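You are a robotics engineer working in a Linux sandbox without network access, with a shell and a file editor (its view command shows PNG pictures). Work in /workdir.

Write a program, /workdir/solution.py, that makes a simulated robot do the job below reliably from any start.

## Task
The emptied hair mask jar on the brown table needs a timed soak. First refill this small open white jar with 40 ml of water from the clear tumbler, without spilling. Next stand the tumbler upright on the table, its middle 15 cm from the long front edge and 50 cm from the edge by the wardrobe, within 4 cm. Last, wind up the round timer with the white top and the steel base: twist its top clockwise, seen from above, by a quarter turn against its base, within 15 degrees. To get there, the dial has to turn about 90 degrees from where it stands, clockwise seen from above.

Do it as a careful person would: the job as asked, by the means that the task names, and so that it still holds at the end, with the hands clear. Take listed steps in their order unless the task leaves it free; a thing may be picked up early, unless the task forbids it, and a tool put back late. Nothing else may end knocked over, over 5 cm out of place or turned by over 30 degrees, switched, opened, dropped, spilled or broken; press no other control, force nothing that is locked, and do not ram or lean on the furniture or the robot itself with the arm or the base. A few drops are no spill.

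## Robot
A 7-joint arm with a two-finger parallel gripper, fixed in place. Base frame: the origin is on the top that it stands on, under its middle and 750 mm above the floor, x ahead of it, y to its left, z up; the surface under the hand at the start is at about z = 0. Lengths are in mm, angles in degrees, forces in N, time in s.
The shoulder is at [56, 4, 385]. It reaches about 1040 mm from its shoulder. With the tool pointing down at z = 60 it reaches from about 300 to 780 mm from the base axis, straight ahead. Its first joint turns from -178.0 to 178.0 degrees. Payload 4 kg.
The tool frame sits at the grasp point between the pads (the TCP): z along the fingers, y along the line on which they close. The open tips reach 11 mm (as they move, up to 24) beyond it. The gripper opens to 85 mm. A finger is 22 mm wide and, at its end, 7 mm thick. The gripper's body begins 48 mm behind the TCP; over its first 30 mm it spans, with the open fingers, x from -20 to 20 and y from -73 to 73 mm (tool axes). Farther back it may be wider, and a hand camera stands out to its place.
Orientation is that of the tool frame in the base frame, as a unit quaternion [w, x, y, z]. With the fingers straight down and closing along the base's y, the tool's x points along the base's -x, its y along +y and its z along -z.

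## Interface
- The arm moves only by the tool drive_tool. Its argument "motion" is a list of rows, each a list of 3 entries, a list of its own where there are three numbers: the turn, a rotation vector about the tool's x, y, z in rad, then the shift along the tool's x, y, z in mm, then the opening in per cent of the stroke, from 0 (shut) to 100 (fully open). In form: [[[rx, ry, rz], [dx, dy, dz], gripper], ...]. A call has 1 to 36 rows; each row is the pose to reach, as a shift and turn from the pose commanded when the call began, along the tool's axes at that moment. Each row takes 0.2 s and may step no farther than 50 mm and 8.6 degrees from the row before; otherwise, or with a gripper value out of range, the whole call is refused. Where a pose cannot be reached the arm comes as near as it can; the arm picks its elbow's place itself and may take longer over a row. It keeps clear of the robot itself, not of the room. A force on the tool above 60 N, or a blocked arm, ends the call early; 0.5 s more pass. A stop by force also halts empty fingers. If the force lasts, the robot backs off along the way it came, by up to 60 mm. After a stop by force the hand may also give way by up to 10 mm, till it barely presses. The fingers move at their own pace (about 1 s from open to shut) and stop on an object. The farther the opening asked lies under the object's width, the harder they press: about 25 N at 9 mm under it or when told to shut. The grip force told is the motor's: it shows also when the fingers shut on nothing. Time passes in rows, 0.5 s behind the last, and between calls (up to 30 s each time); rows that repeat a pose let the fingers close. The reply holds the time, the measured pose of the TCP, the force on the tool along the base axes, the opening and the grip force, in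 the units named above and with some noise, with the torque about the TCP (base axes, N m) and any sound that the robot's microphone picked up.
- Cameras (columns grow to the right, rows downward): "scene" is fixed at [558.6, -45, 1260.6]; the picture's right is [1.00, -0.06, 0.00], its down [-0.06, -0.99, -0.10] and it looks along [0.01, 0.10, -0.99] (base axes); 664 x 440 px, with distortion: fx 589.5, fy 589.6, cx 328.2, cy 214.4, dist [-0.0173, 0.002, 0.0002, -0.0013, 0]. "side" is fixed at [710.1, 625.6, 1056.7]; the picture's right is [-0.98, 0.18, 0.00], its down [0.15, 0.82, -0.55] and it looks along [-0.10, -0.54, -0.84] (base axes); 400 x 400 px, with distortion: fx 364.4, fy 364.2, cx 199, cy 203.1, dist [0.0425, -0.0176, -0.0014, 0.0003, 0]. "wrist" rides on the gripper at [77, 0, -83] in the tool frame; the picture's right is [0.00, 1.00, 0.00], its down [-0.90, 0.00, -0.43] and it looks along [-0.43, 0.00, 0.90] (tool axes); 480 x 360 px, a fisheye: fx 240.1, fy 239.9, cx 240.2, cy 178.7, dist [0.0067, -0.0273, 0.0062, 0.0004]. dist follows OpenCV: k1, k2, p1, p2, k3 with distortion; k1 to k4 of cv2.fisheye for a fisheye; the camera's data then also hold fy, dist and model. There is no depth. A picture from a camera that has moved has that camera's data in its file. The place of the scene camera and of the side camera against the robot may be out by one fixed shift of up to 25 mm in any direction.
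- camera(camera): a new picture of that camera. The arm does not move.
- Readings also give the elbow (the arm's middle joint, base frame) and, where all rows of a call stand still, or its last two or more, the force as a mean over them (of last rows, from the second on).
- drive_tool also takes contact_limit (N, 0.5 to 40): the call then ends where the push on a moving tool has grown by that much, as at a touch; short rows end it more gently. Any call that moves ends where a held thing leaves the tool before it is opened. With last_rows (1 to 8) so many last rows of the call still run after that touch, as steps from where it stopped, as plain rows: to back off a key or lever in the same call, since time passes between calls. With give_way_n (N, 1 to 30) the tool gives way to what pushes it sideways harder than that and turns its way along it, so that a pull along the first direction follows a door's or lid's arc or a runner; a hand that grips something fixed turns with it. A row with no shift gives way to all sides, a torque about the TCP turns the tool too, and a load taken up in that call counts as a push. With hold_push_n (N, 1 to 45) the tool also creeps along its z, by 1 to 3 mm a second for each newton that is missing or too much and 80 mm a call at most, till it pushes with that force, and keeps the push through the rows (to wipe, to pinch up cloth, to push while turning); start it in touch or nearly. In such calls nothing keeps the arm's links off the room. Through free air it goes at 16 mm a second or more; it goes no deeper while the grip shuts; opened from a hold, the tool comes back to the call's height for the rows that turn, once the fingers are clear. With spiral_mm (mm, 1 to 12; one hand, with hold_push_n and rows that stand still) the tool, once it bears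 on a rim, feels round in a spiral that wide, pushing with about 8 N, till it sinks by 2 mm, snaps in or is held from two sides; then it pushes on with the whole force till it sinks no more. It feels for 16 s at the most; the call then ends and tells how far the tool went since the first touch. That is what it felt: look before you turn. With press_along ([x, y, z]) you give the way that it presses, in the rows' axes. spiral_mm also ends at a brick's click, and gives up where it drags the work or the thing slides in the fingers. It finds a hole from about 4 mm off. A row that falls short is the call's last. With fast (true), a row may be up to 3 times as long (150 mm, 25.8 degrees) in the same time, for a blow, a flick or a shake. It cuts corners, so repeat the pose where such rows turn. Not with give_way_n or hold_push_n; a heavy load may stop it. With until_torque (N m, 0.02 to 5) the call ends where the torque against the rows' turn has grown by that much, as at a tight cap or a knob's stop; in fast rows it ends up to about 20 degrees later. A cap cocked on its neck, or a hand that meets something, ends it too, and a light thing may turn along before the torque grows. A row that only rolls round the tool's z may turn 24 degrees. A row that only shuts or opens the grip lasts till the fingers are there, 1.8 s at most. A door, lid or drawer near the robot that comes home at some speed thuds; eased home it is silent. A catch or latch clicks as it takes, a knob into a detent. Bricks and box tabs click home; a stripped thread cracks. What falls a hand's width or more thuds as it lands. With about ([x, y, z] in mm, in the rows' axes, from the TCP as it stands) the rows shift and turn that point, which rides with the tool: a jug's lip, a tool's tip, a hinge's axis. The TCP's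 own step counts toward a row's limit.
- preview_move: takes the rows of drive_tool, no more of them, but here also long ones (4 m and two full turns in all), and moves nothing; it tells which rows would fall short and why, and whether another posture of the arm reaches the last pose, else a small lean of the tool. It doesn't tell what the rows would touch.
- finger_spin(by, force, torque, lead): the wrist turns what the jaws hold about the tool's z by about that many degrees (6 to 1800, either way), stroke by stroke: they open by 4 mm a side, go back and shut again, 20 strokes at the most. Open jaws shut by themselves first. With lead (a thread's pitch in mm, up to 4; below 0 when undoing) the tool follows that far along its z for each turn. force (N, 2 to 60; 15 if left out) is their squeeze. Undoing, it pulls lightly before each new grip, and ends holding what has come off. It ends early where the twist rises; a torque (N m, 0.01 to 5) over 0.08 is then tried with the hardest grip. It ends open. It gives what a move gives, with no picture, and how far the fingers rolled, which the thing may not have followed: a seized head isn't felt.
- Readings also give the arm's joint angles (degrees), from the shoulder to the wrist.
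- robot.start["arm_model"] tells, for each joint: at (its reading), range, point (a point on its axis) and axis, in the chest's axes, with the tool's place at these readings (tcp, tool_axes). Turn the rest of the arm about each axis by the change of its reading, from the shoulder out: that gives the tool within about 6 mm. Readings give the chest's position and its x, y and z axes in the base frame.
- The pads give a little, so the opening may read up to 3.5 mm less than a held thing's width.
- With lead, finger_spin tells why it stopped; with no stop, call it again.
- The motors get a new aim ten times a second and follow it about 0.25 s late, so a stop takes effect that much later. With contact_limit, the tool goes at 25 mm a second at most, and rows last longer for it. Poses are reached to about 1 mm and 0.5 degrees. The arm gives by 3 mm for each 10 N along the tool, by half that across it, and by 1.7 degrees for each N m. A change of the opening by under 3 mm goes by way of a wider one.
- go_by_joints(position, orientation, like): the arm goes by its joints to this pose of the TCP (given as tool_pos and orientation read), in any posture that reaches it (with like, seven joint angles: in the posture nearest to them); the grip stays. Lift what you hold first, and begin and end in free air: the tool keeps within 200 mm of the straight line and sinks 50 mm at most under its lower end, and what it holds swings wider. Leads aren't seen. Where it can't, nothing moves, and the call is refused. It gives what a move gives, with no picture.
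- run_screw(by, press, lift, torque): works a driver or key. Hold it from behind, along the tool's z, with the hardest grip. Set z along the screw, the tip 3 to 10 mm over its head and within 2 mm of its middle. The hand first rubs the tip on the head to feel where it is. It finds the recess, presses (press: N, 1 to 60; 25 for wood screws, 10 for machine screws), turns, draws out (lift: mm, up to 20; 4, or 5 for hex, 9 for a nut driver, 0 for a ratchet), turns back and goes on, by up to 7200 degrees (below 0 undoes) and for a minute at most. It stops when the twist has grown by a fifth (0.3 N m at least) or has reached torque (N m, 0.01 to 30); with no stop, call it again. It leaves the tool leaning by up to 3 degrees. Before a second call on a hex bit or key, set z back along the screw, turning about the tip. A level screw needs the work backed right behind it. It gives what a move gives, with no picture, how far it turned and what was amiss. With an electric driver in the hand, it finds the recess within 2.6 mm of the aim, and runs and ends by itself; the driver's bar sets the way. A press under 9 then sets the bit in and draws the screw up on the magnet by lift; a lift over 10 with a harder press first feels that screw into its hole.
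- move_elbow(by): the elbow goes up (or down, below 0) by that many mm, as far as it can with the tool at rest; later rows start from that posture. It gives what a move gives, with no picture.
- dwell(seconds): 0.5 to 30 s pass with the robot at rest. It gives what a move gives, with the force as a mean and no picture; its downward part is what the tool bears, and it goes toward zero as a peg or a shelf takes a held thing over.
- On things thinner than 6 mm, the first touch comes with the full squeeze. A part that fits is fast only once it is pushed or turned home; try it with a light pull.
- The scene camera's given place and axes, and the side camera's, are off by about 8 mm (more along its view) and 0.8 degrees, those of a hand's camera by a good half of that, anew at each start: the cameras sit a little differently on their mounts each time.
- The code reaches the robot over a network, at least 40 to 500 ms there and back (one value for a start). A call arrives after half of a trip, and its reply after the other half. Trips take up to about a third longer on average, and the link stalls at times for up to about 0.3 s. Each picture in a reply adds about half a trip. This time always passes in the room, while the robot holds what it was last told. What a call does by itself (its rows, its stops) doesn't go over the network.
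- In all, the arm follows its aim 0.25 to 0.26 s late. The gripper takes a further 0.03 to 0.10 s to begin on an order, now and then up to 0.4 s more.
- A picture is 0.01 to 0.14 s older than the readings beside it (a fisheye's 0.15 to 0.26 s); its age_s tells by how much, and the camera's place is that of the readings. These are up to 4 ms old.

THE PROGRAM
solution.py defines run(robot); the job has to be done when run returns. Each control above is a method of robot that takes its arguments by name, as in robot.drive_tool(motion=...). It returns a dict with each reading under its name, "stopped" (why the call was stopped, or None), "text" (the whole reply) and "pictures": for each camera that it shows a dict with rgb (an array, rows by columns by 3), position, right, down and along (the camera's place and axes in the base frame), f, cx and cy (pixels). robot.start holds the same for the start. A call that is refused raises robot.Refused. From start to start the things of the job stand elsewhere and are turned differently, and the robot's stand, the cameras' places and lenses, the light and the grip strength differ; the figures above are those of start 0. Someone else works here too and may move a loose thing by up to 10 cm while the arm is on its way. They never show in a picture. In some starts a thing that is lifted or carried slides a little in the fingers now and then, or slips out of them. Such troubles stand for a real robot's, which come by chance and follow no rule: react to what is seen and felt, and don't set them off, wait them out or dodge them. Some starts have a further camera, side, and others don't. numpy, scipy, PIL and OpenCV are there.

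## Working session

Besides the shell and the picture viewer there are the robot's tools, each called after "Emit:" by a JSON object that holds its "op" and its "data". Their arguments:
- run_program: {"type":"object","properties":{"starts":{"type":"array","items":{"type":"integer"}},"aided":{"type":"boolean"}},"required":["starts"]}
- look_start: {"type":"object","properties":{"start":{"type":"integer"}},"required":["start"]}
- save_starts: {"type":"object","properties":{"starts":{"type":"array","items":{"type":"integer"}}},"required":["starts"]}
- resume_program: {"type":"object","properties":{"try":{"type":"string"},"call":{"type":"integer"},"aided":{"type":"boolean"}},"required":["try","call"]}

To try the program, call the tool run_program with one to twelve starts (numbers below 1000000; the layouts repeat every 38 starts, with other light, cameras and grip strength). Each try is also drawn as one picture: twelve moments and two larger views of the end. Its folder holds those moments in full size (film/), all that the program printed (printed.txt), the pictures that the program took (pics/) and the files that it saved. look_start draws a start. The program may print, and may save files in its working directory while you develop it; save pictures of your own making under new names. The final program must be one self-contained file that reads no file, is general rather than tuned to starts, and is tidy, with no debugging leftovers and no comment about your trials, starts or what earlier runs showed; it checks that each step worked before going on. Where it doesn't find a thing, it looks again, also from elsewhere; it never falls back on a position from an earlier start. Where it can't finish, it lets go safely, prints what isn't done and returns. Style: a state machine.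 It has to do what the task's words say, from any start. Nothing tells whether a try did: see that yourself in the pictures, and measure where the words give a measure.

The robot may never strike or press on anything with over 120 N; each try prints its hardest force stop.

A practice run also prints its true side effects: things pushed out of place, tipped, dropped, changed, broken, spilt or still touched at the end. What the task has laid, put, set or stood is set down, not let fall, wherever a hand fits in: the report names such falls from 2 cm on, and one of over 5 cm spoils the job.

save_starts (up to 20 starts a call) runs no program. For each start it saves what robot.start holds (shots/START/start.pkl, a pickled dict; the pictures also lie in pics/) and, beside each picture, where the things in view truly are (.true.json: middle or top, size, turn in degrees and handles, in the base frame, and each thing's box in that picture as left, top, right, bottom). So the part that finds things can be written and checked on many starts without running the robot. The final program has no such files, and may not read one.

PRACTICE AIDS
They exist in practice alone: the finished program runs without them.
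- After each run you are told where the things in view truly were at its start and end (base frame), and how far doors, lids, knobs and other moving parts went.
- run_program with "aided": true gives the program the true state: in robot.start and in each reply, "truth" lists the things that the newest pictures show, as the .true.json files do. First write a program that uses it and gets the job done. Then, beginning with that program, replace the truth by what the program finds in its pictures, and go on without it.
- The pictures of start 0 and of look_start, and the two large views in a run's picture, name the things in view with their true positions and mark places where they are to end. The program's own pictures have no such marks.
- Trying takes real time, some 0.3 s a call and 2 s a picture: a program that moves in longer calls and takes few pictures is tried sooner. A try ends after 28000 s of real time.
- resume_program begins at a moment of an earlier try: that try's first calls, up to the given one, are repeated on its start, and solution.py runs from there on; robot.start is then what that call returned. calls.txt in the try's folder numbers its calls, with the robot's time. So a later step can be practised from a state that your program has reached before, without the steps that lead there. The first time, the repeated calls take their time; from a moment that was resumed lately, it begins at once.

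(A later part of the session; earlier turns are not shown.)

View /workdir/pics/m.png

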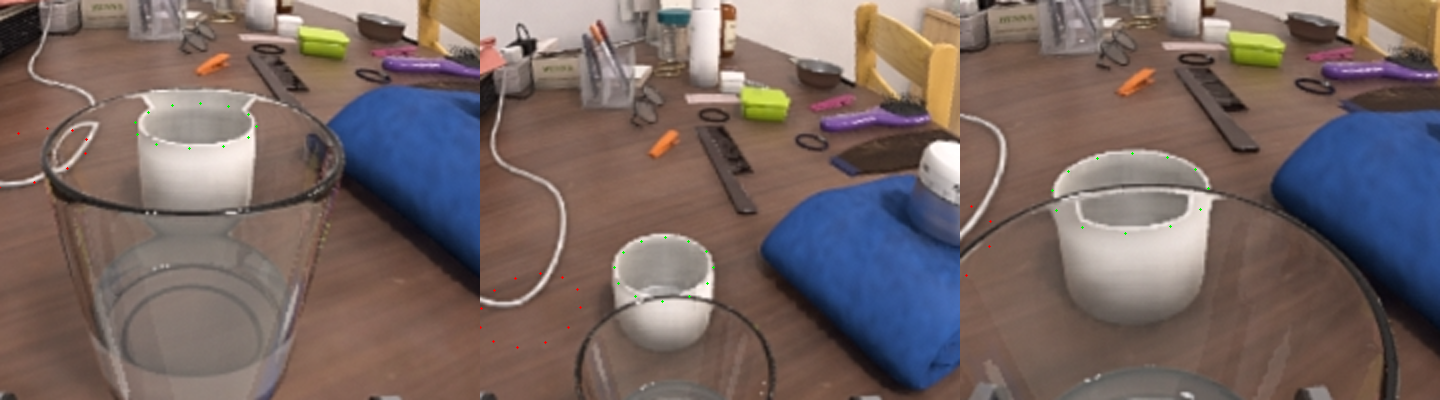

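```bash
cd /workdir/dev; wc -l part1.py part2.py; cat part1.py
```

```text
  483 part1.py
  578 part2.py
 1061 total
"""Refill the hair mask jar, stand the tumbler at its place and wind up the timer.

All things are found in pictures of the hand camera by fitting their outlines.
Lengths are in mm, angles in degrees, volumes in ml; the table top is z = 0.
"""
import itertools

import cv2
import numpy as np
from scipy.ndimage import gaussian_filter1d, map_coordinates
from scipy.optimize import least_squares
from scipy.spatial.transform import Rotation

# The job.
DOSE = 40.0
FROM_FRONT_EDGE, FROM_WARDROBE_EDGE = 150.0, 500.0
WIND = 90.0

# The things. A profile lists (height, radius) of circles that span a round body.
RIM_HEIGHT, RIM_RADIUS = 92.5, 38.9
RIM_INNER_EDGE = (38.6, 37.2, 0.0)  # as the hand camera sees it: the glass looks thicker at the sides
BORE_AT_RIM, BORE_TAPER, BORE_FLOOR = 37.8, 0.055, 11.5
JAR_HEIGHT, JAR_RADIUS, JAR_BORE, JAR_FLOOR = 49.5, 31.0, 30.35, 3.0
JAR_PROFILE = ((6.0, 29.5), (38.0, 31.7), (JAR_HEIGHT, JAR_RADIUS))
DIAL_PROFILE = ((0.0, 31.0), (17.0, 30.8), (22.0, 29.0), (25.0, 25.0))
TIMER_BASE_HEIGHT, TIMER_BASE_RADIUS = 35.0, 30.5
TOWEL_HEIGHT = 60.0

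# The hand, in the tool frame: the camera's mount, edges of one half of the open
# gripper as that camera sees them, and balls (x, y, z, radius) that cover the hand.
CAMERA_PLACE = np.array([76.9, 0.0, -83.6])
CAMERA_AXES = np.array([[0.0, 1.0, 0.0], [-0.9026, 0.0, -0.4305], [-0.4305, 0.0, 0.9026]])
GRIPPER_EDGES = np.array([
    [[13.5, -70.1, -56.9], [13.5, -72.9, -42.3]],
    [[13.5, -71.0, -37.4], [13.5, -66.7, -35.7]],
    [[11.0, -63.0, -36.3], [11.0, -58.0, -34.7]],
    [[7.0, -56.1, -22.4], [7.0, -56.8, -3.1]],
    [[11.0, -49.0, 0.6], [11.0, -49.4, 6.8]],
    [[11.0, -48.5, 7.9], [11.0, -42.3, 8.0]],
    [[9.0, -41.4, 7.8], [-9.0, -43.1, 9.9]],
    [[-11.0, -42.9, 6.4], [-11.0, -42.7, -24.2]],
    [[15.0, -29.8, -46.5], [15.0, -21.3, -57.2]],
    [[8.5, -14.5, -48.0], [8.5, -7.6, -48.2]]])
HAND_BALLS = np.array([[0, 48, 0, 14], [0, -48, 0, 14], [0, 48, -18, 14], [0, -48, -18, 14],
                       [0, 55, -37, 21], [0, -55, -37, 21], [0, 50, -62, 22], [0, -50, -62, 22],
                       [0, 0, -90, 40], [0, 0, -135, 46], [0, 0, -190, 46]], float)
WRIST_BEHIND_TCP, WRIST_REACH = 310.0, 720.0
SHOULDER = np.array([60.0, 0.0, 385.0])
OPEN, SHUT = 100.0, 0.0
UP = np.array([0.0, 0.0, 1.0])


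# ------------------------------------------------------------------------- geometry

def turn(axis, degrees):
    return Rotation.from_euler(axis, degrees, degrees=True).as_matrix()


def ahead(heading):
    return turn("z", heading)[:, 0]


def pointing(heading, pitch):
    """Tool axes with the fingers toward `heading`, `pitch` below level, the camera on top."""
    return turn("z", heading) @ turn("y", 90 + pitch) @ turn("z", 180)


def at_height(place, z):
    return np.array([place[0], place[1], z], float)


def apart(a, b):
    return float(np.hypot(a[0] - b[0], a[1] - b[1]))


def spokes(count):
    angles = np.arange(count) * 2 * np.pi / count
    return np.column_stack([np.cos(angles), np.sin(angles), np.zeros(count)])


def grid(*axes):
    return np.stack(np.meshgrid(*axes, indexing="ij"), -1).reshape(-1, len(axes)).astype(float)


def climb(score, start, steps, halvings=5):
    """Pattern search for the nearest peak of `score`, which rates many guesses at once."""
    best = np.array(start, float)
    pattern = np.array(list(itertools.product(*[(0, -s, s) if s else (0,) for s in steps])), float)
    for _ in range(halvings):
        for _ in range(12):
            values = score(best + pattern)
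            winner = int(np.argmax(values))
            best = best + pattern[winner]
            if winner == 0:
                break
        pattern /= 2
    return best, float(values[winner])


def search(score, guesses, steps, seeds=6):
    """The best peak of `score`, climbing from the best few guesses that lie apart."""
    best = (None, -1.0)
    if len(guesses) == 0:
        return best
    values = np.concatenate([score(guesses[i:i + 2000]) for i in range(0, len(guesses), 2000)])
    reach = 4 * np.array(steps, float) + 1e-6
    for _ in range(seeds):
        seed = guesses[np.argmax(values)]
        values[(abs(guesses - seed) <= reach).all(1)] = -np.inf
        best = max(best, climb(score, seed, steps), key=lambda peak: peak[1])
    return best


# ---------------------------------------------------------------------------- water

def bore(height):
    return BORE_AT_RIM - BORE_TAPER * (RIM_HEIGHT - height)


def volume_up_to(level):
    heights = np.linspace(BORE_FLOOR, level, 50)
    return float(np.mean(np.pi * bore(heights) ** 2) * (level - BORE_FLOOR) / 1000)


def tilt_that_keeps(volume, head):
    """Tilt at which `volume` stands `head` over the tumbler's lip."""
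    tilts = np.radians(np.arange(100.0, 5.0, -0.25))[:, None]
    heights = np.linspace(BORE_FLOOR, RIM_HEIGHT, 200)
    shore = BORE_AT_RIM - ((RIM_HEIGHT - heights) * np.cos(tilts) + head) / np.sin(tilts)
    cut = np.clip(shore / bore(heights), -1, 1)
    wet = bore(heights) ** 2 * (np.arccos(cut) - cut * np.sqrt(1 - cut ** 2))
    kept = wet.mean(1) * (RIM_HEIGHT - BORE_FLOOR) / 1000
    return float(np.interp(volume, kept, np.degrees(tilts[:, 0])))


# --------------------------------------------------------------------------- seeing

class View:
    """A picture of the hand camera; `shift` corrects the camera's place in the tool frame."""

    def __init__(self, picture, shift=(0.0, 0.0, 0.0)):
        self.picture = picture
        self.axes = np.array([picture["right"], picture["down"], picture["along"]], float)
        self.tool_axes = self.axes.T @ CAMERA_AXES
        self.tool = np.array(picture["position"], float) - self.tool_axes @ CAMERA_PLACE
        self.eye = self.from_tool(CAMERA_PLACE + shift)
        rgb = cv2.GaussianBlur(np.asarray(picture["rgb"], np.float32), (0, 0), 0.7)
        self.red, self.green, self.blue = np.log(rgb + 12).transpose(2, 0, 1).copy()
        self.white = np.log(rgb.min(2) + 12)
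        self.bright = np.log(rgb.max(2) + 12)
        self.brown = self.red - self.blue
        self.ruddy = self.red - self.green

    def from_tool(self, points):
        return self.tool + points @ self.tool_axes.T

    def pixels(self, points):
        lens = self.picture
        local = (points - self.eye) @ self.axes.T
        aside = np.hypot(local[..., 0], local[..., 1]) + 1e-9
        angle = np.arctan2(aside, local[..., 2])
        bent = angle * np.polyval([*lens["dist"][3::-1], 1.0], np.minimum(angle, 1.3) ** 2) / aside
        return np.stack([lens["f"] * bent * local[..., 0] + lens["cx"],
                         lens["fy"] * bent * local[..., 1] + lens["cy"]], -1)

    def shows(self, pixels):
        """Which pixels lie in the lens's circle and clear of the open gripper."""
        u, v = pixels[..., 0] - self.picture["cx"], pixels[..., 1] - self.picture["cy"]
        free = (v < 22) | ((abs(u) < 70) & (v < 130))
        return free & (np.hypot(u, v) < 250) & (abs(u) < 234) & (v > -174)

    @staticmethod
    def sample(image, pixels):
        return map_coordinates(image, [pixels[..., 1], pixels[..., 0]], order=1, mode="nearest")

    def loop(self, points):
        """Pixels of closed curves and their outward normals in the picture."""
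        pixels = self.pixels(points)
        along = np.roll(pixels, -1, -2) - np.roll(pixels, 1, -2)
        normals = np.stack([along[..., 1], -along[..., 0]], -1)
        normals /= np.linalg.norm(normals, axis=-1, keepdims=True) + 1e-9
        outward = (pixels - pixels.mean(-2, keepdims=True)) * normals
        return pixels, normals * np.sign(outward.sum((-1, -2), keepdims=True))

    def step(self, image, pixels, offsets):
        """By how much `image` rises across the pixels, in the direction of the offsets."""
        return self.sample(image, pixels + offsets) - self.sample(image, pixels - offsets)

    def edge(self, image, pixels, normals, scale):
        """Like `step`, from -1 to 1, with a sharp peak on the edge and a wide foot."""
        return sum(np.tanh(self.step(image, pixels, w * normals) / scale) for w in (1.0, 3.0)) / 2


def find_camera_shift(picture):
    """How far the camera sits off its given place, from the outline of the open gripper."""
    view = View(picture)
    edges = np.concatenate([GRIPPER_EDGES, GRIPPER_EDGES[:, ::-1] * [1, -1, 1]])
    points = np.linspace(edges[:, 0], edges[:, 1], 5, axis=1)
    along = np.diff(view.pixels(view.from_tool(edges)), axis=1)
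    normals = along[..., ::-1] * [1, -1] / np.linalg.norm(along, axis=-1, keepdims=True)

    def score(shifts):
        pixels = view.pixels(view.from_tool(points - shifts[:, None, None]))
        return view.edge(view.bright, pixels, normals, 0.8).mean((1, 2))

    span = np.arange(-12, 12.1, 1.5)
    shift, quality = search(score, grid(span, span, span), (1, 1, 1), seeds=3)
    return shift if quality > 0.35 else None


def find_edge(view, near, outward, stretch, offsets, slants):
    """The table edge that faces `outward`, as a point on it and its true outward heading.

    It is sought at `offsets` beyond `near`, over the `stretch` to the left of it.
    """
    def score(lines):
        facing = np.radians(outward + lines[:, 1])
        out = np.column_stack([np.cos(facing), np.sin(facing), 0 * facing])[:, None]
        points = near + lines[:, :1, None] * out + stretch[:, None] * np.cross(UP, out)
        pixels = view.pixels(points)
        normals = view.pixels(points + out) - pixels
        normals /= np.linalg.norm(normals, axis=-1, keepdims=True)
        greyer = (view.edge(view.ruddy, pixels, -normals, 0.1)
                  + np.tanh(view.step(view.white, pixels, 8 * normals) / 0.4)) / 2
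        seen = view.shows(pixels)
        return (greyer * seen).sum(1) / np.maximum(seen.sum(1), len(stretch) / 2)

    (offset, slant), quality = search(score, grid(offsets, slants), (2, 0.5 * (len(slants) > 1)), 3)
    if quality < 0.35:
        return None
    return near + offset * ahead(outward + slant), outward + slant


def places_in_view(view, height, spacing, near=None, reach=125.0):
    """Places at `height` that the picture shows: in the arm's working area, or around `near`."""
    low, high = ((250, -260), (920, 320)) if near is None else (near[:2] - reach, near[:2] + reach)
    places = grid(np.arange(low[0], high[0], spacing), np.arange(low[1], high[1], spacing), [height])
    if near is not None:
        places = places[np.linalg.norm((places - near)[:, :2], axis=1) < reach]
    return places[view.shows(view.pixels(places))]


def rim_score(view, points):
    """How well closed curves follow a thin line that differs from both its sides, above all a dark one."""
    pixels, normals = view.loop(points)
    width = np.clip(620 / np.linalg.norm(points - view.eye, axis=-1, keepdims=True), 3, 9) * normals

    def sides(image):
        middle = (view.sample(image, pixels + width / 4) + view.sample(image, pixels - width / 4)) / 2
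        return np.array([view.sample(image, pixels + width), view.sample(image, pixels - width)]) - middle

    red, brown = sides(view.red), sides(view.brown)
    lines = np.sqrt([np.maximum(red.prod(0) + 2 * brown.prod(0), 0), np.maximum(red, 0).prod(0)])
    return (lines / (lines + 0.15)).mean((0, -1))


def water_score(view, points):
    """How well closed curves follow the shore of the grey water, seen against the brown table."""
    pixels, normals = view.loop(points)
    return view.edge(view.brown, pixels, normals, 0.12).mean(-1)


def find_tumbler(view, near=None):
    """Where the tumbler stands upright: a thin rim that shows the table, with grey water below."""
    around = spokes(48)

    def score(rims):
        def ring(image, radius, below=0.0, percentile=50):
            pixels = view.pixels(rims[:, None] + radius * around[::3] - below * UP)
            return np.percentile(view.sample(image, pixels), percentile, axis=1)

        opaque = np.maximum(abs(ring(view.white, 30) - ring(view.white, 48)) - 0.2, 0)
        grey = np.clip(ring(view.ruddy, 62, RIM_HEIGHT, 70) - ring(view.ruddy, 18, 70, 70), -0.06, 0.12)
        return rim_score(view, rims[:, None] + RIM_RADIUS * around) + grey - opaque / 5

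    rim, quality = search(score, places_in_view(view, RIM_HEIGHT, 2.5, near), (1.5, 1.5, 0))
    return at_height(rim, 0) if quality > 0.37 else None


def outline_score(view, feet, profile):
    """How well white round bodies that stand at `feet` fit the picture by their outline."""
    around = spokes(40)
    circles = np.array([radius * around + height * UP for height, radius in profile])
    points = feet[:, None, None] + circles
    rays = points - view.eye
    outmost = np.argmax((rays * around).sum(-1) / np.maximum(-rays[..., 2], 1), axis=1)
    outline = np.take_along_axis(points, outmost[:, None, :, None], 1)[:, 0]
    pixels, normals = view.loop(outline)
    return view.edge(view.white, pixels, -normals, 0.6).mean(-1)


def hollowness(view, tops):
    """0 for a closed white top, 1 for a mouth that is shaded inside its rim."""
    inner = np.concatenate([radius * spokes(12) for radius in (7, 14, 21)])
    shade = view.sample(view.white, view.pixels(tops[:, None] + inner))
    rim = view.sample(view.white, view.pixels(tops[:, None] + 28 * spokes(24)))
    return np.clip((np.percentile(rim, 75, axis=1) - np.percentile(shade, 20, axis=1)) / 0.2, 0, 1)


def white_places(view, foot_heights, profile):
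    """Feet of round bodies whose tops would be whiter than what is around them."""
    top = profile[-1][0]
    tops = np.concatenate([places_in_view(view, z + top, 3.0) for z in foot_heights])
    rings = [view.sample(view.white, view.pixels(tops[:, None] + r * spokes(8))) for r in (25, 46)]
    return tops[(rings[0] - rings[1]).mean(1) > 0.15] - top * UP


def mouth_score(view, feet):
    """How well the bright rims of jars that stand at `feet` fit; they show even against the light."""
    pixels, normals = view.loop(feet[:, None] + JAR_HEIGHT * UP + (JAR_RADIUS - 0.8) * spokes(48))
    inside, rim, outside = (view.sample(view.white, pixels + w * normals) for w in (-3.5, 0, 3.5))
    return (np.tanh((rim - inside) / 0.25) + np.tanh((rim - outside) / 0.25)).mean(1) / 2


def find_jar(view):
    """Where the open white jar stands."""
    def score(feet):
        closed = 1 - hollowness(view, feet + JAR_HEIGHT * UP)
        return 0.5 * outline_score(view, feet, JAR_PROFILE) + 0.7 * mouth_score(view, feet) - 0.45 * closed

    foot, quality = search(score, white_places(view, [0.0], JAR_PROFILE), (1.5, 1.5, 0))
    return foot if quality > 0.52 else None


def find_jar_mouth(view, near, tumbler):
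    """Where the jar stands, from close by. The tumbler is left out: its water has a bright shore too."""
    feet = places_in_view(view, JAR_HEIGHT, 1.5, near) - JAR_HEIGHT * UP
    feet = feet[np.linalg.norm(feet - tumbler, axis=1) > 55]
    foot, quality = search(lambda f: mouth_score(view, f), feet, (1, 1, 0), seeds=3)
    if quality < 0.42:
        return None
    light, far = np.exp(view.white), spokes(48) @ (foot - view.eye) > -0.4 * apart(foot, view.eye)

    def sharpness(feet):
        pixels, normals = view.loop(feet[:, None] + JAR_HEIGHT * UP + JAR_RADIUS * spokes(48))
        return view.step(light, pixels, -0.7 * normals)[:, far].mean(1)

    span = np.arange(-2, 2.1, 0.5)
    return search(sharpness, foot + grid(span, span, [0]), (0.3, 0.3, 0), seeds=1)[0]


def jar_shows_at(view, foot):
    """Whether the jar's rim shows at this very place, if only in part or through the glass."""
    span = np.arange(-4, 5)
    return mouth_score(view, foot + grid(span, span, [0])).max() > 0.14


def water_in_jar(view, jar):
    """The volume in the jar, by the line on its far wall below which it looks blue-green."""
    far = spokes(120)[spokes(120) @ (jar - view.eye) > 0.5 * apart(jar, view.eye)]
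    heights = np.arange(JAR_HEIGHT - 8, JAR_FLOOR - 5, -0.1)
    wall = view.pixels(jar + JAR_BORE * far + heights[:, None, None] * UP)
    tint = gaussian_filter1d(view.sample(view.ruddy, wall).mean(1), 5)
    dry, wet = np.median(tint[:50]), tint.min()
    if dry - wet < 0.035:
        return 0.0
    level = heights[np.argmax(tint < (dry + wet) / 2)]
    return float(np.pi * JAR_BORE ** 2 * max(level - JAR_FLOOR, 0) / 1000)


def find_dial(view, jar):
    """The middle of the lower edge of the timer's white top, on the table or on the towel."""
    heights = TIMER_BASE_HEIGHT + np.arange(0.0, TOWEL_HEIGHT + 11, 14)
    feet = white_places(view, heights, DIAL_PROFILE)
    feet = feet[np.linalg.norm(view.pixels(feet) - view.pixels(jar + 25 * UP), axis=1) > 25]
    foot, quality = search(lambda f: outline_score(view, f, DIAL_PROFILE), feet, (1.5, 1.5, 1.5))
    return foot if quality > 0.68 else None


def refine_dial(views, dial):
    """The dial's place by close pictures from different sides."""
    def score(feet):
        fits = [outline_score(view, feet, DIAL_PROFILE) for view in views]
        return (np.mean(fits, axis=0) + np.min(fits, axis=0)) / 2

    span = np.arange(-30, 30.1, 3)
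    foot, quality = search(score, dial + grid(span, span, span), (1.5, 1.5, 1.5), seeds=3)
    return foot if quality > 0.45 else None


def unroll(view, image, middle, radius, heights):
    """The side of a cylinder, a column for each degree of heading, and which face the camera."""
    points = middle + radius * spokes(360) + np.asarray(heights)[:, None, None] * UP
    to_eye = (view.eye - points[0]) * [1, 1, 0]
    facing = (to_eye * spokes(360)).sum(1) > 0.35 * np.linalg.norm(to_eye, axis=1)
    return view.sample(image, view.pixels(points)), facing


def details(band, size):
    return band - gaussian_filter1d(band, size, axis=-1, mode="wrap")


def find_pointer(view, dial):
    """Heading of the red pointer on the timer's base."""
    band, facing = unroll(view, view.ruddy, dial, TIMER_BASE_RADIUS, np.arange(-11, -2))
    redness = gaussian_filter1d(band.mean(0), 1.5, mode="wrap")
    mark = (redness - np.maximum(np.roll(redness, 9), np.roll(redness, -9))) * facing
    return float(np.argmax(mark)) if mark.max() > 0.08 else None


def find_scale_turn(before, dial_before, after, dial_after, expected):
    """How far the dial's printed scale went clockwise between two pictures."""
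    bands = []
    for view, dial in ((before, dial_before), (after, dial_after)):
        band, facing = unroll(view, view.white, dial, DIAL_PROFILE[0][1], np.arange(4, 16))
        bands.append(details(band, 8) * facing)
    turns = np.arange(int(expected) - 40, int(expected) + 12)
    match = [(np.roll(bands[0], -t, axis=1) * bands[1]).sum() for t in turns]
    quality = max(match) / (np.linalg.norm(bands[0]) * np.linalg.norm(bands[1]) + 1e-9)
    return float(turns[np.argmax(match)]) if quality > 0.4 else None


def find_towel(view):
    """Points on top of the blue towel."""
    places = places_in_view(view, TOWEL_HEIGHT - 15, 12.0)
    blue = view.sample(view.brown, view.pixels(places)) < -0.5
    return places[blue] + 15 * UP


class Hold:
    """How the tumbler sits in the hand: its rim's middle and its axes (ahead, left, up)."""

    def __init__(self, rim, axes, outline=None):
        self.rim, self.axes, self.outline = rim, axes, outline

    def tool_for_lip(self, lip, heading, tilt):
        """Tool pose that tips the tumbler toward `heading` with its lip at `lip`."""
        tipped = turn("z", heading) @ turn("y", tilt)
        axes = tipped @ self.axes.T
        return lip - RIM_RADIUS * tipped[:, 0] - axes @ self.rim, axes

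    def tool_for_foot(self, foot, heading):
        return self.tool_for_lip(foot + RIM_HEIGHT * UP + RIM_RADIUS * ahead(heading), heading, 0)

    def balls(self):
        """Balls in the tool frame that cover hand and tumbler."""
        middles = np.concatenate([(bore(z) - 10) * spokes(10) + (z - RIM_HEIGHT) * UP
                                  for z in (10, 35, 60, 82)])
        tumbler = np.column_stack([self.rim + middles @ self.axes.T, np.full(len(middles), 12.0)])
        return np.concatenate([HAND_BALLS, tumbler])

    def close_to(self, other):
        tipped = np.degrees(Rotation.from_matrix(self.axes.T @ other.axes).magnitude())
        return tipped < 8 and np.linalg.norm(self.rim - other.rim) < 11

    def seen_in(self, view):
        """The hold as the picture shows it: this one unless the rim has moved; None without a rim."""
        def tipped(poses):
            return self.axes @ turn("y", poses[:, 3:])

        def rims(poses, shape):
            return view.from_tool(poses[:, None, :3] + shape @ tipped(poses).transpose(0, 2, 1))

        def inner_edge(pose):
            return view.loop(rims(pose[None], spokes(120) * RIM_INNER_EDGE)[0])

        span = np.arange(-24, 25, 2)
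        guesses = grid(span, (-1, 1), span, np.arange(-20, 21, 4)) + [*self.rim, 0]
        pose, quality = search(lambda poses: rim_score(view, rims(poses, RIM_RADIUS * spokes(72))),
                               guesses, (1, 1, 1, 2), seeds=3)
        if quality < 0.3:
            return None
        matt = cv2.morphologyEx(view.red, cv2.MORPH_OPEN, np.ones((3, 3)))
        for reach in (8, 4, 2.5):
            pixels, normals = inner_edge(pose)
            across = np.arange(-reach, reach + 0.1, 0.25)
            darkening = view.step(matt, pixels + across[:, None, None] * normals, -normals)
            pixels = pixels + across[darkening.argmax(0), None] * normals
            pose = least_squares(lambda p: ((inner_edge(p)[0] - pixels) * normals).sum(1), pose,
                                 loss="cauchy", f_scale=reach / 5).x
        outline, normals = inner_edge(pose)
        if self.outline is not None and np.median(abs(((outline - self.outline) * normals).sum(1))) < 1.5:
            return self
        return Hold(pose[:3], tipped(pose[None])[0], outline)

    def water_in(self, view):
        """The volume of water in the upright tumbler, by its shore."""
        def score(levels):
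            shores = bore(levels[:, None]) * spokes(72) + (levels[:, None] - RIM_HEIGHT) * UP
            return water_score(view, view.from_tool(self.rim + shores @ self.axes.T))

        (level,), quality = search(score, grid(np.arange(BORE_FLOOR + 3, 80, 0.5)), (0.5,), seeds=1)
        return volume_up_to(level) if quality > 0.2 else 0.0
```

```bash
cd /workdir/dev; sed -n 1,420p part2.py
```

```text
# --------------------------------------------------------------------------- moving

class Setback(Exception):
    """A step didn't work out."""


class Arm:
    """Moves by poses in the base frame, and keeps the latest readings."""

    def __init__(self, robot):
        self.robot = robot
        self.reading = robot.start
        self.grip = OPEN

    @property
    def place(self):
        return np.array(self.reading["tool_pos"], float)

    @property
    def axes(self):
        return Rotation.from_quat(np.roll(self.reading["orientation"], -1)).as_matrix()

    @property
    def heading(self):
        left = -self.axes[:, 1]
        return float(np.degrees(np.arctan2(-left[0], left[1])))

    def grips(self, least, most):
        return self.grip == SHUT and least < self.reading["gripper_width"] < most

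    def drive(self, rows, **options):
        """Runs rows of (turn, shift); tells why they were stopped, or None."""
        motion = [[list(map(float, spin)), list(map(float, shift)), self.grip] for spin, shift in rows]
        self.reading = self.robot.drive_tool(motion=motion, **options)
        return self.reading["stopped"]

    def follow(self, poses, may_stop=False, **options):
        place, axes = self.place, self.axes
        stopped = self.drive([(Rotation.from_matrix(axes.T @ a).as_rotvec(), axes.T @ (p - place))
                              for p, a in poses], **options)
        if stopped and not may_stop:
            raise Setback(f"a move was stopped: {stopped}")
        if not stopped and np.linalg.norm(self.place - poses[-1][0]) > 12:
            raise Setback("the arm fell short of a pose")
        return bool(stopped)

    def move(self, place, axes=None, speed=220.0, spin=40.0, **options):
        """A straight move that starts and ends gently, at these top speeds per second."""
        begin, first = self.place, self.axes
        twist = Rotation.from_matrix(first.T @ (first if axes is None else axes)).as_rotvec()
        seconds = 1.5 * max(np.linalg.norm(place - begin) / speed,
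                            np.degrees(np.linalg.norm(twist)) / spin)
        time = np.linspace(0, 1, int(np.clip(np.ceil(seconds / 0.2), 2, 36)) + 1)[1:]
        return self.follow([(begin + k * (place - begin), first @ Rotation.from_rotvec(k * twist).as_matrix())
                            for k in time ** 2 * (3 - 2 * time)], **options)

    def rise_to(self, z):
        if self.place[2] < z - 5:
            self.move(at_height(self.place, z))

    def unfold(self, place, axes):
        """Goes to a pose in the posture with the elbow up and the wrist in mid-range."""
        self.reading = self.robot.go_by_joints(
            position=place.tolist(), like=[0, 25, 0, 95, 0, 60, 0],
            orientation=np.roll(Rotation.from_matrix(axes).as_quat(), 1).tolist())
        if self.reading["stopped"]:
            raise Setback(f"a move was stopped: {self.reading['stopped']}")

        self.grip = opening
        self.drive([(np.zeros(3), np.zeros(3))] * 3)

    def weigh(self, seconds):
        """The weight that the hand bears, in N."""
        self.reading = self.robot.dwell(seconds=seconds)
        return -self.reading.get("mean force", self.reading["ft_force"])[2]


# ------------------------------------------------------------------------- planning

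GRASP_PITCH, GRASP_HEIGHT, GRASP_SHORT, GRASP_RUN_UP = 20.0, 48.0, 4.0, 65.0
PLANNED_HOLD = Hold(pointing(0, GRASP_PITCH).T @ [GRASP_SHORT, 0, RIM_HEIGHT - GRASP_HEIGHT],
                    pointing(0, GRASP_PITCH).T)
HOVER = 95.0  # from the grasp up to where the hand passes over all things
ROOM = 15.0  # kept around the hand and under the carried tumbler
MOVED = 12.0  # more than two looks at the same place differ by
LIP_PAST_MIDDLE, WALL_OVER_JAR = 3.0, 9.0
GAUGING_TILT = 40.0
POUR_SPEED, POUR_ROWS, RETURN_SPEED = 20.0, 5, 40.0
DRY_HEAD, POUR_HEAD = -5.0, 4.8  # the water's height over the lip before and after a portion
PORTION_DOUBT = 13.0
PRESS, RUN_DOWN = 8.0, 3.0  # N on the timer's top; degrees that it loses by play and by ticking

HOME = (np.array([520.0, 0.0, 290.0]), pointing(0, 90))
WARDROBE_VIEWS = [(np.array([340.0, 330.0, 400.0]), pointing(130, 65)),
                  (np.array([330.0, 430.0, 420.0]), pointing(150, 65))]
FRONT_VIEWS = [(np.array([590.0, -140.0, 290.0]), pointing(85, 62)),
               (np.array([520.0, -90.0, 300.0]), pointing(65, 60)),
               (np.array([480.0, -150.0, 330.0]), pointing(90, 66))]
OVERVIEWS = [FRONT_VIEWS[0], (np.array([540.0, -235.0, 260.0]), pointing(80, 50)),
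             FRONT_VIEWS[1], (np.array([440.0, -190.0, 250.0]), pointing(60, 52))]


def pouring_pose(hold, jar, heading, tilt):
    """Tool pose with the lip as low over the jar as the tumbler's wall and foot allow."""
    wall = np.radians(tilt) + BORE_TAPER
    foot_drop = max(RIM_HEIGHT * np.cos(wall), 0.0)
    drop_at_jar = np.clip((JAR_RADIUS + LIP_PAST_MIDDLE) / np.tan(wall), 0, foot_drop)
    height = max(JAR_HEIGHT + WALL_OVER_JAR + drop_at_jar, foot_drop + ROOM + 5)
    return hold.tool_for_lip(at_height(jar + LIP_PAST_MIDDLE * ahead(heading), height), heading, tilt)


def gauging_pose(hold, jar, heading, tilt):
    """The pouring pose, drawn back until the camera looks over the lip into the jar."""
    place, axes = pouring_pose(hold, jar, heading, tilt)
    eye, sight = place + axes @ CAMERA_PLACE, axes[:, 2]
    return place + jar - at_height(eye + sight * (JAR_HEIGHT - eye[2]) / sight[2], 0), axes


def run_up(pose, heading):
    return pose[0] - GRASP_RUN_UP * ahead(heading), pose[1]


def wrist(pose):
    return pose[0] - WRIST_BEHIND_TCP * pose[1][:, 2]


def pose_over_dial(dial, height):
    """Tool pose to begin the twist from: fingers down, leaning only if the arm's reach asks for it."""
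    for pitch in (90, 80, 70, 60):
        poses = [(dial + height * UP, pointing(heading, pitch)) for heading in (WIND / 2, -WIND / 2)]
        if max(apart(wrist(pose), SHOULDER) for pose in poses) < WRIST_REACH:
            break
    return poses[0]


def pose_beside_dial(dial):
    return at_height(dial - 75 * ahead(60), max(dial[2] + 50, RIM_HEIGHT + 30)), pointing(60, 28)


def clearance(poses, balls, tops):
    """Least gap between balls that ride on the tool and things that stand up to `tops`."""
    middles = np.concatenate([place + balls[:, :3] @ axes.T for place, axes in poses])
    gaps = middles[:, None] - tops
    gaps[..., 2] = np.maximum(gaps[..., 2], 0)
    return float((np.linalg.norm(gaps, axis=-1).min(1) - np.tile(balls[:, 3], len(poses))).min())


def best_heading(side, cost):
    """(cost, heading) of the best heading to the robot's left (side 1) or right (side -1)."""
    return min((cost(heading), heading) for heading in side * np.arange(35.0, 131.0, 5))


# -------------------------------------------------------------------------- the job

REFILL, STAND, WIND_UP = "refill the jar", "stand the tumbler at its place", "wind up the timer"


class Job:
    """A state machine: each state is a method that returns the next state, or None at the end."""

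    MOST_SETBACKS, MOST_STEPS = 14, 160

    def __init__(self, robot):
        self.robot = robot
        self.arm = Arm(robot)
        self.to_do = [REFILL, STAND, WIND_UP]
        self.setbacks = 0
        self.camera_shift = None
        self.front_edge = self.goal = None
        self.tumbler = self.jar = self.dial = self.towel = None
        self.side = 1
        self.hold = self.hold_at_grasp = self.hold_at_portion = None
        self.all_water = self.in_tumbler = self.in_jar = 0.0
        self.portions = 0
        self.timer_views = None
        self.wound = self.twisted = 0.0

    def run(self):
        state, steps = self.measure_table, 0
        while state:
            steps += 1
            if steps > self.MOST_STEPS or self.setbacks > self.MOST_SETBACKS:
                state = self.give_up
            try:
                state = state()
            except (Setback, self.robot.Refused) as trouble:
                print(f"{state.__name__}: {trouble}")
                self.setbacks += 1
                state = self.recover
        print(f"The jar holds {self.in_jar:.0f} ml; the timer is wound by {self.wound:.0f} degrees.")
        if self.in_jar > DOSE + 8:
            self.to_do.append("keep to the dose")
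        print("Not done: " + "; ".join(self.to_do) if self.to_do else "The job is done.")

    # Looking.

    def picture(self):
        self.arm.weigh(0.5)  # pictures lag behind the arm
        return self.robot.camera(camera="wrist")["pictures"]["wrist"]

    def look(self):
        return View(self.picture(), self.camera_shift)

    def spot_things(self, view):
        """Notes where the picture shows tumbler, jar and timer; returns the names of the others."""
        tumbler, jar, dial = find_tumbler(view), find_jar(view), None
        if tumbler is not None:
            self.tumbler = tumbler
        if jar is not None:
            self.jar = jar
        if self.jar is not None:
            dial = find_dial(view, self.jar)
        if dial is not None:
            self.dial, self.towel = dial, find_towel(view)
        return {name for name, place in (("tumbler", tumbler), ("jar", jar), ("timer", dial)) if place is None}

    def jar_stayed(self, view):
        """Notes the jar's new place if the picture shows one; tells whether it stayed put."""
        seen = find_jar_mouth(view, self.jar, self.tumbler)
        if seen is None or apart(seen, self.jar) < MOVED:
            return True
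        self.jar = seen
        return False

    def things_stayed(self):
        """Looks at the standing tumbler and at the jar; tells whether both stayed put."""
        view = self.look()
        seen = find_tumbler(view, self.tumbler)
        if seen is None:
            raise Setback("the tumbler isn't where it was")
        moved, self.tumbler = apart(seen, self.tumbler), seen
        return self.jar_stayed(view) and moved < MOVED

    def check_hold(self):
        """Looks how the tumbler sits in the hand now; returns the picture."""
        view = self.look()
        seen = self.hold.seen_in(view) if self.arm.grips(60, 83) else None
        if seen is None:
            raise Setback("the tumbler isn't in the hand as it should be")
        self.hold = seen
        return view

    def look_at_timer(self, poses):
        views = []
        for pose in poses:
            self.arm.move(*pose)
            views.append(self.look())
        dial = refine_dial(views, self.dial)
        if dial is None:
            raise Setback("the timer isn't where it was")
        self.dial = dial
        return views

    # Planning.

    def obstacles(self, jar=True):
        tops = [self.towel, self.dial + DIAL_PROFILE[-1][0] * UP + 32 * spokes(16)]
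        if jar:
            tops += [self.jar + JAR_HEIGHT * UP + radius * spokes(24) for radius in (12, 32)]
        return np.concatenate(tops)

    def depth(self, place):
        """How far a place lies behind the table's front edge."""
        return (self.front_edge[0] - place) @ ahead(self.front_edge[1])

    def awkwardness(self, poses, balls, tops):
        """Grows as the poses crowd other things, fold or stretch the arm, or reach far over the table."""
        reach = max(abs(np.linalg.norm(wrist(pose) - SHOULDER) - 510) for pose in poses)
        depth = max(self.depth(wrist(pose)) for pose in poses)
        return (reach / 100 + max(reach - 180, 0) / 5 + max(depth - 520, 0) / 15
                + max(ROOM - clearance(poses, balls, tops), 0) / 3)

    def standing_cost(self, foot, heading):
        pose = PLANNED_HOLD.tool_for_foot(foot, heading)
        halfway = (pose[0] + run_up(pose, heading)[0]) / 2, pose[1]
        return self.awkwardness([pose, halfway, run_up(pose, heading)], HAND_BALLS, self.obstacles())

    def pouring_cost(self, heading):
        foot = self.beside_jar(heading)
        poses = [PLANNED_HOLD.tool_for_foot(foot + ROOM * UP, heading)]
        poses += [pouring_pose(PLANNED_HOLD, self.jar, heading, tilt) for tilt in (45, 80)]
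        overhang = max(RIM_RADIUS - self.depth(foot), 0)
        return self.awkwardness(poses, PLANNED_HOLD.balls(), self.obstacles(jar=False)) + overhang / 20

    def beside_jar(self, heading):
        """The spot over which the tumbler is upright before and after pouring."""
        return self.jar - 92 * ahead(heading)

    def free_spot(self, near, reach, gap):
        """The nearest spot on the table within `reach` that leaves this gap around the tumbler."""
        tops = self.obstacles()
        spots = [near + step * way for step in np.arange(0, reach + 1, 8) for way in spokes(12)]
        room = [min(np.linalg.norm((tops - spot)[:, :2], axis=1).min(), self.depth(spot)) for spot in spots]
        if max(room) < RIM_RADIUS:
            raise Setback("there is no room for the tumbler")
        return spots[int(np.argmax(np.minimum(room, RIM_RADIUS + gap)))]

    def route(self, spot, heading):
        """Legs (foot, heading) that take the tumbler low around other things, or else over them."""
        def gap(legs):
            steps = [(a[0] + k * (b[0] - a[0]), a[1] + k * (b[1] - a[1]))
                     for a, b in zip(legs, legs[1:]) for k in np.linspace(0, 1, 12)]
            return clearance([self.hold.tool_for_foot(*step) for step in steps], balls, tops)

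        balls, tops = self.hold.balls(), self.obstacles()
        begin, end = (self.tumbler + ROOM * UP, self.arm.heading), (spot + ROOM * UP, heading)
        bends = [(begin[0] + end[0]) / 2 + step * way for step in (30, 60, 90, 130, 170) for way in spokes(12)]
        bends.sort(key=lambda bend: apart(bend, self.tumbler) + apart(bend, spot))
        routes = [[end]]
        routes += [[(bend, (begin[1] + heading) / 2), end] for bend in bends if self.depth(bend) > RIM_RADIUS]
        routes += [[(begin[0] + z * UP, begin[1]), (end[0] + z * UP, heading), end] for z in (50, 120)]
        enough = min(8, gap([begin, begin]) - 1, gap([end, end]) - 1)
        return next((legs for legs in routes if gap([begin, *legs]) > enough), routes[-1])

    def next_step(self):
        if STAND not in self.to_do and apart(self.tumbler, self.goal) > 34:
            self.to_do.insert(0, STAND)
            raise Setback("the tumbler no longer stands at its place")
        if STAND in self.to_do:
            return self.reach_for_tumbler
        return self.sight_timer if self.to_do else None

    # Moving.

    def go_high(self, place, axes):
        """Moves the empty hand above the things; it changes sides with the fingers down."""
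        self.arm.rise_to(GRASP_HEIGHT + HOVER)
        if self.arm.axes[1, 2] * axes[1, 2] < -0.05:
            self.arm.move(*HOME)
        self.arm.move(place, axes)

    def right_tumbler(self, may_stop=False):
        """Holds the tumbler upright, just over the spot where it was last upright."""
        pose = self.hold.tool_for_foot(self.tumbler + ROOM * UP, self.arm.heading)
        return self.arm.move(*pose, speed=60, spin=25, contact_limit=6, may_stop=may_stop)

    def carry(self, spot, heading):
        """Takes the upright tumbler to just over `spot`."""
        try:
            for leg in self.route(spot, heading):
                self.arm.move(*self.hold.tool_for_foot(*leg), speed=80, spin=25, contact_limit=6)
        finally:
            self.tumbler = at_height(self.arm.place + self.arm.axes @ self.hold.rim, 0)

    def set_down(self):
        """Lowers the upright tumbler until it touches the table; tells whether it did."""
        self.right_tumbler(may_stop=True)
        return self.arm.move(self.arm.place - (ROOM + 10) * UP, speed=12, contact_limit=4, may_stop=True)

    def let_go(self):
        self.hold = None
        self.arm.set_grip(OPEN)
        self.arm.move(*run_up((self.arm.place + 3 * UP, self.arm.axes), self.arm.heading), speed=70)
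        self.arm.move(self.arm.place + HOVER * UP)

    # States.

    def measure_table(self):
        """Finds the two edges of the table and from them the tumbler's goal."""
        self.arm.rise_to(280)
        self.arm.unfold(*WARDROBE_VIEWS[self.setbacks % len(WARDROBE_VIEWS)])
        wardrobe_picture = self.picture()
        self.arm.unfold(*FRONT_VIEWS[self.setbacks % len(FRONT_VIEWS)])
        picture = self.picture()
        self.camera_shift = find_camera_shift(picture)
        if self.camera_shift is None:
            raise Setback("the hand camera doesn't show the gripper")
        view = View(picture, self.camera_shift)
        self.front_edge = find_edge(view, np.array([560.0, 0, 0]), -90, np.linspace(-350, 450, 60),
                                    np.arange(20, 320, 3), np.arange(-10, 10.1, 0.5))
        if self.front_edge is None:
            raise Setback("the table's front edge wasn't found")
        point, facing = self.front_edge
        edge = find_edge(View(wardrobe_picture, self.camera_shift), point - FROM_FRONT_EDGE * ahead(facing),
                         facing - 90, np.linspace(-650, -230, 50), np.arange(580, 900, 3), [0.0])
        if edge is None:
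            raise Setback("the table's edge by the wardrobe wasn't found")
        self.goal = edge[0] - FROM_WARDROBE_EDGE * ahead(edge[1])
        return self.find_things if self.spot_things(view) else self.next_step()

    def find_things(self):
        """Looks over the table for what is still needed; after a setback, from another place first."""
        missing = {"tumbler", "jar", "timer"} if STAND in self.to_do else {"timer"}
        for attempt in range(self.setbacks, self.setbacks + len(OVERVIEWS)):
            self.go_high(*OVERVIEWS[attempt % len(OVERVIEWS)])
            missing &= self.spot_things(self.look())
            if not missing:
                return self.next_step()
        raise Setback("not found: " + ", ".join(sorted(missing)))

    def reach_for_tumbler(self):
        """Chooses the side to work from and brings the open hand down in front of the tumbler."""
        def cost(side):
            return (best_heading(side, lambda h: self.standing_cost(self.tumbler, h))[0]
                    + best_heading(side, self.pouring_cost)[0] * (REFILL in self.to_do)
                    + best_heading(side, lambda h: self.standing_cost(self.goal, h))[0])

        for _ in range(4):
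            self.side = min((1, -1), key=cost)
            heading = best_heading(self.side, lambda h: self.standing_cost(self.tumbler, h))[1]
            place, axes = run_up(PLANNED_HOLD.tool_for_foot(self.tumbler, heading), heading)
            self.go_high(place + HOVER * UP, axes)
            if self.things_stayed():
                self.arm.move(*run_up(PLANNED_HOLD.tool_for_foot(self.tumbler, heading), heading),
                              contact_limit=5)
                if self.things_stayed():
                    return self.grasp_tumbler
        raise Setback("the things don't stay in one place")

    def grasp_tumbler(self):
        """Closes the hand around the tumbler, reads its water level and lifts it."""
        heading = self.arm.heading
        pose = PLANNED_HOLD.tool_for_foot(self.tumbler, heading)
        self.arm.move(*run_up(pose, heading), speed=30)
        self.arm.move(*pose, contact_limit=5)
        self.arm.set_grip(SHUT)
        view = self.look()
```

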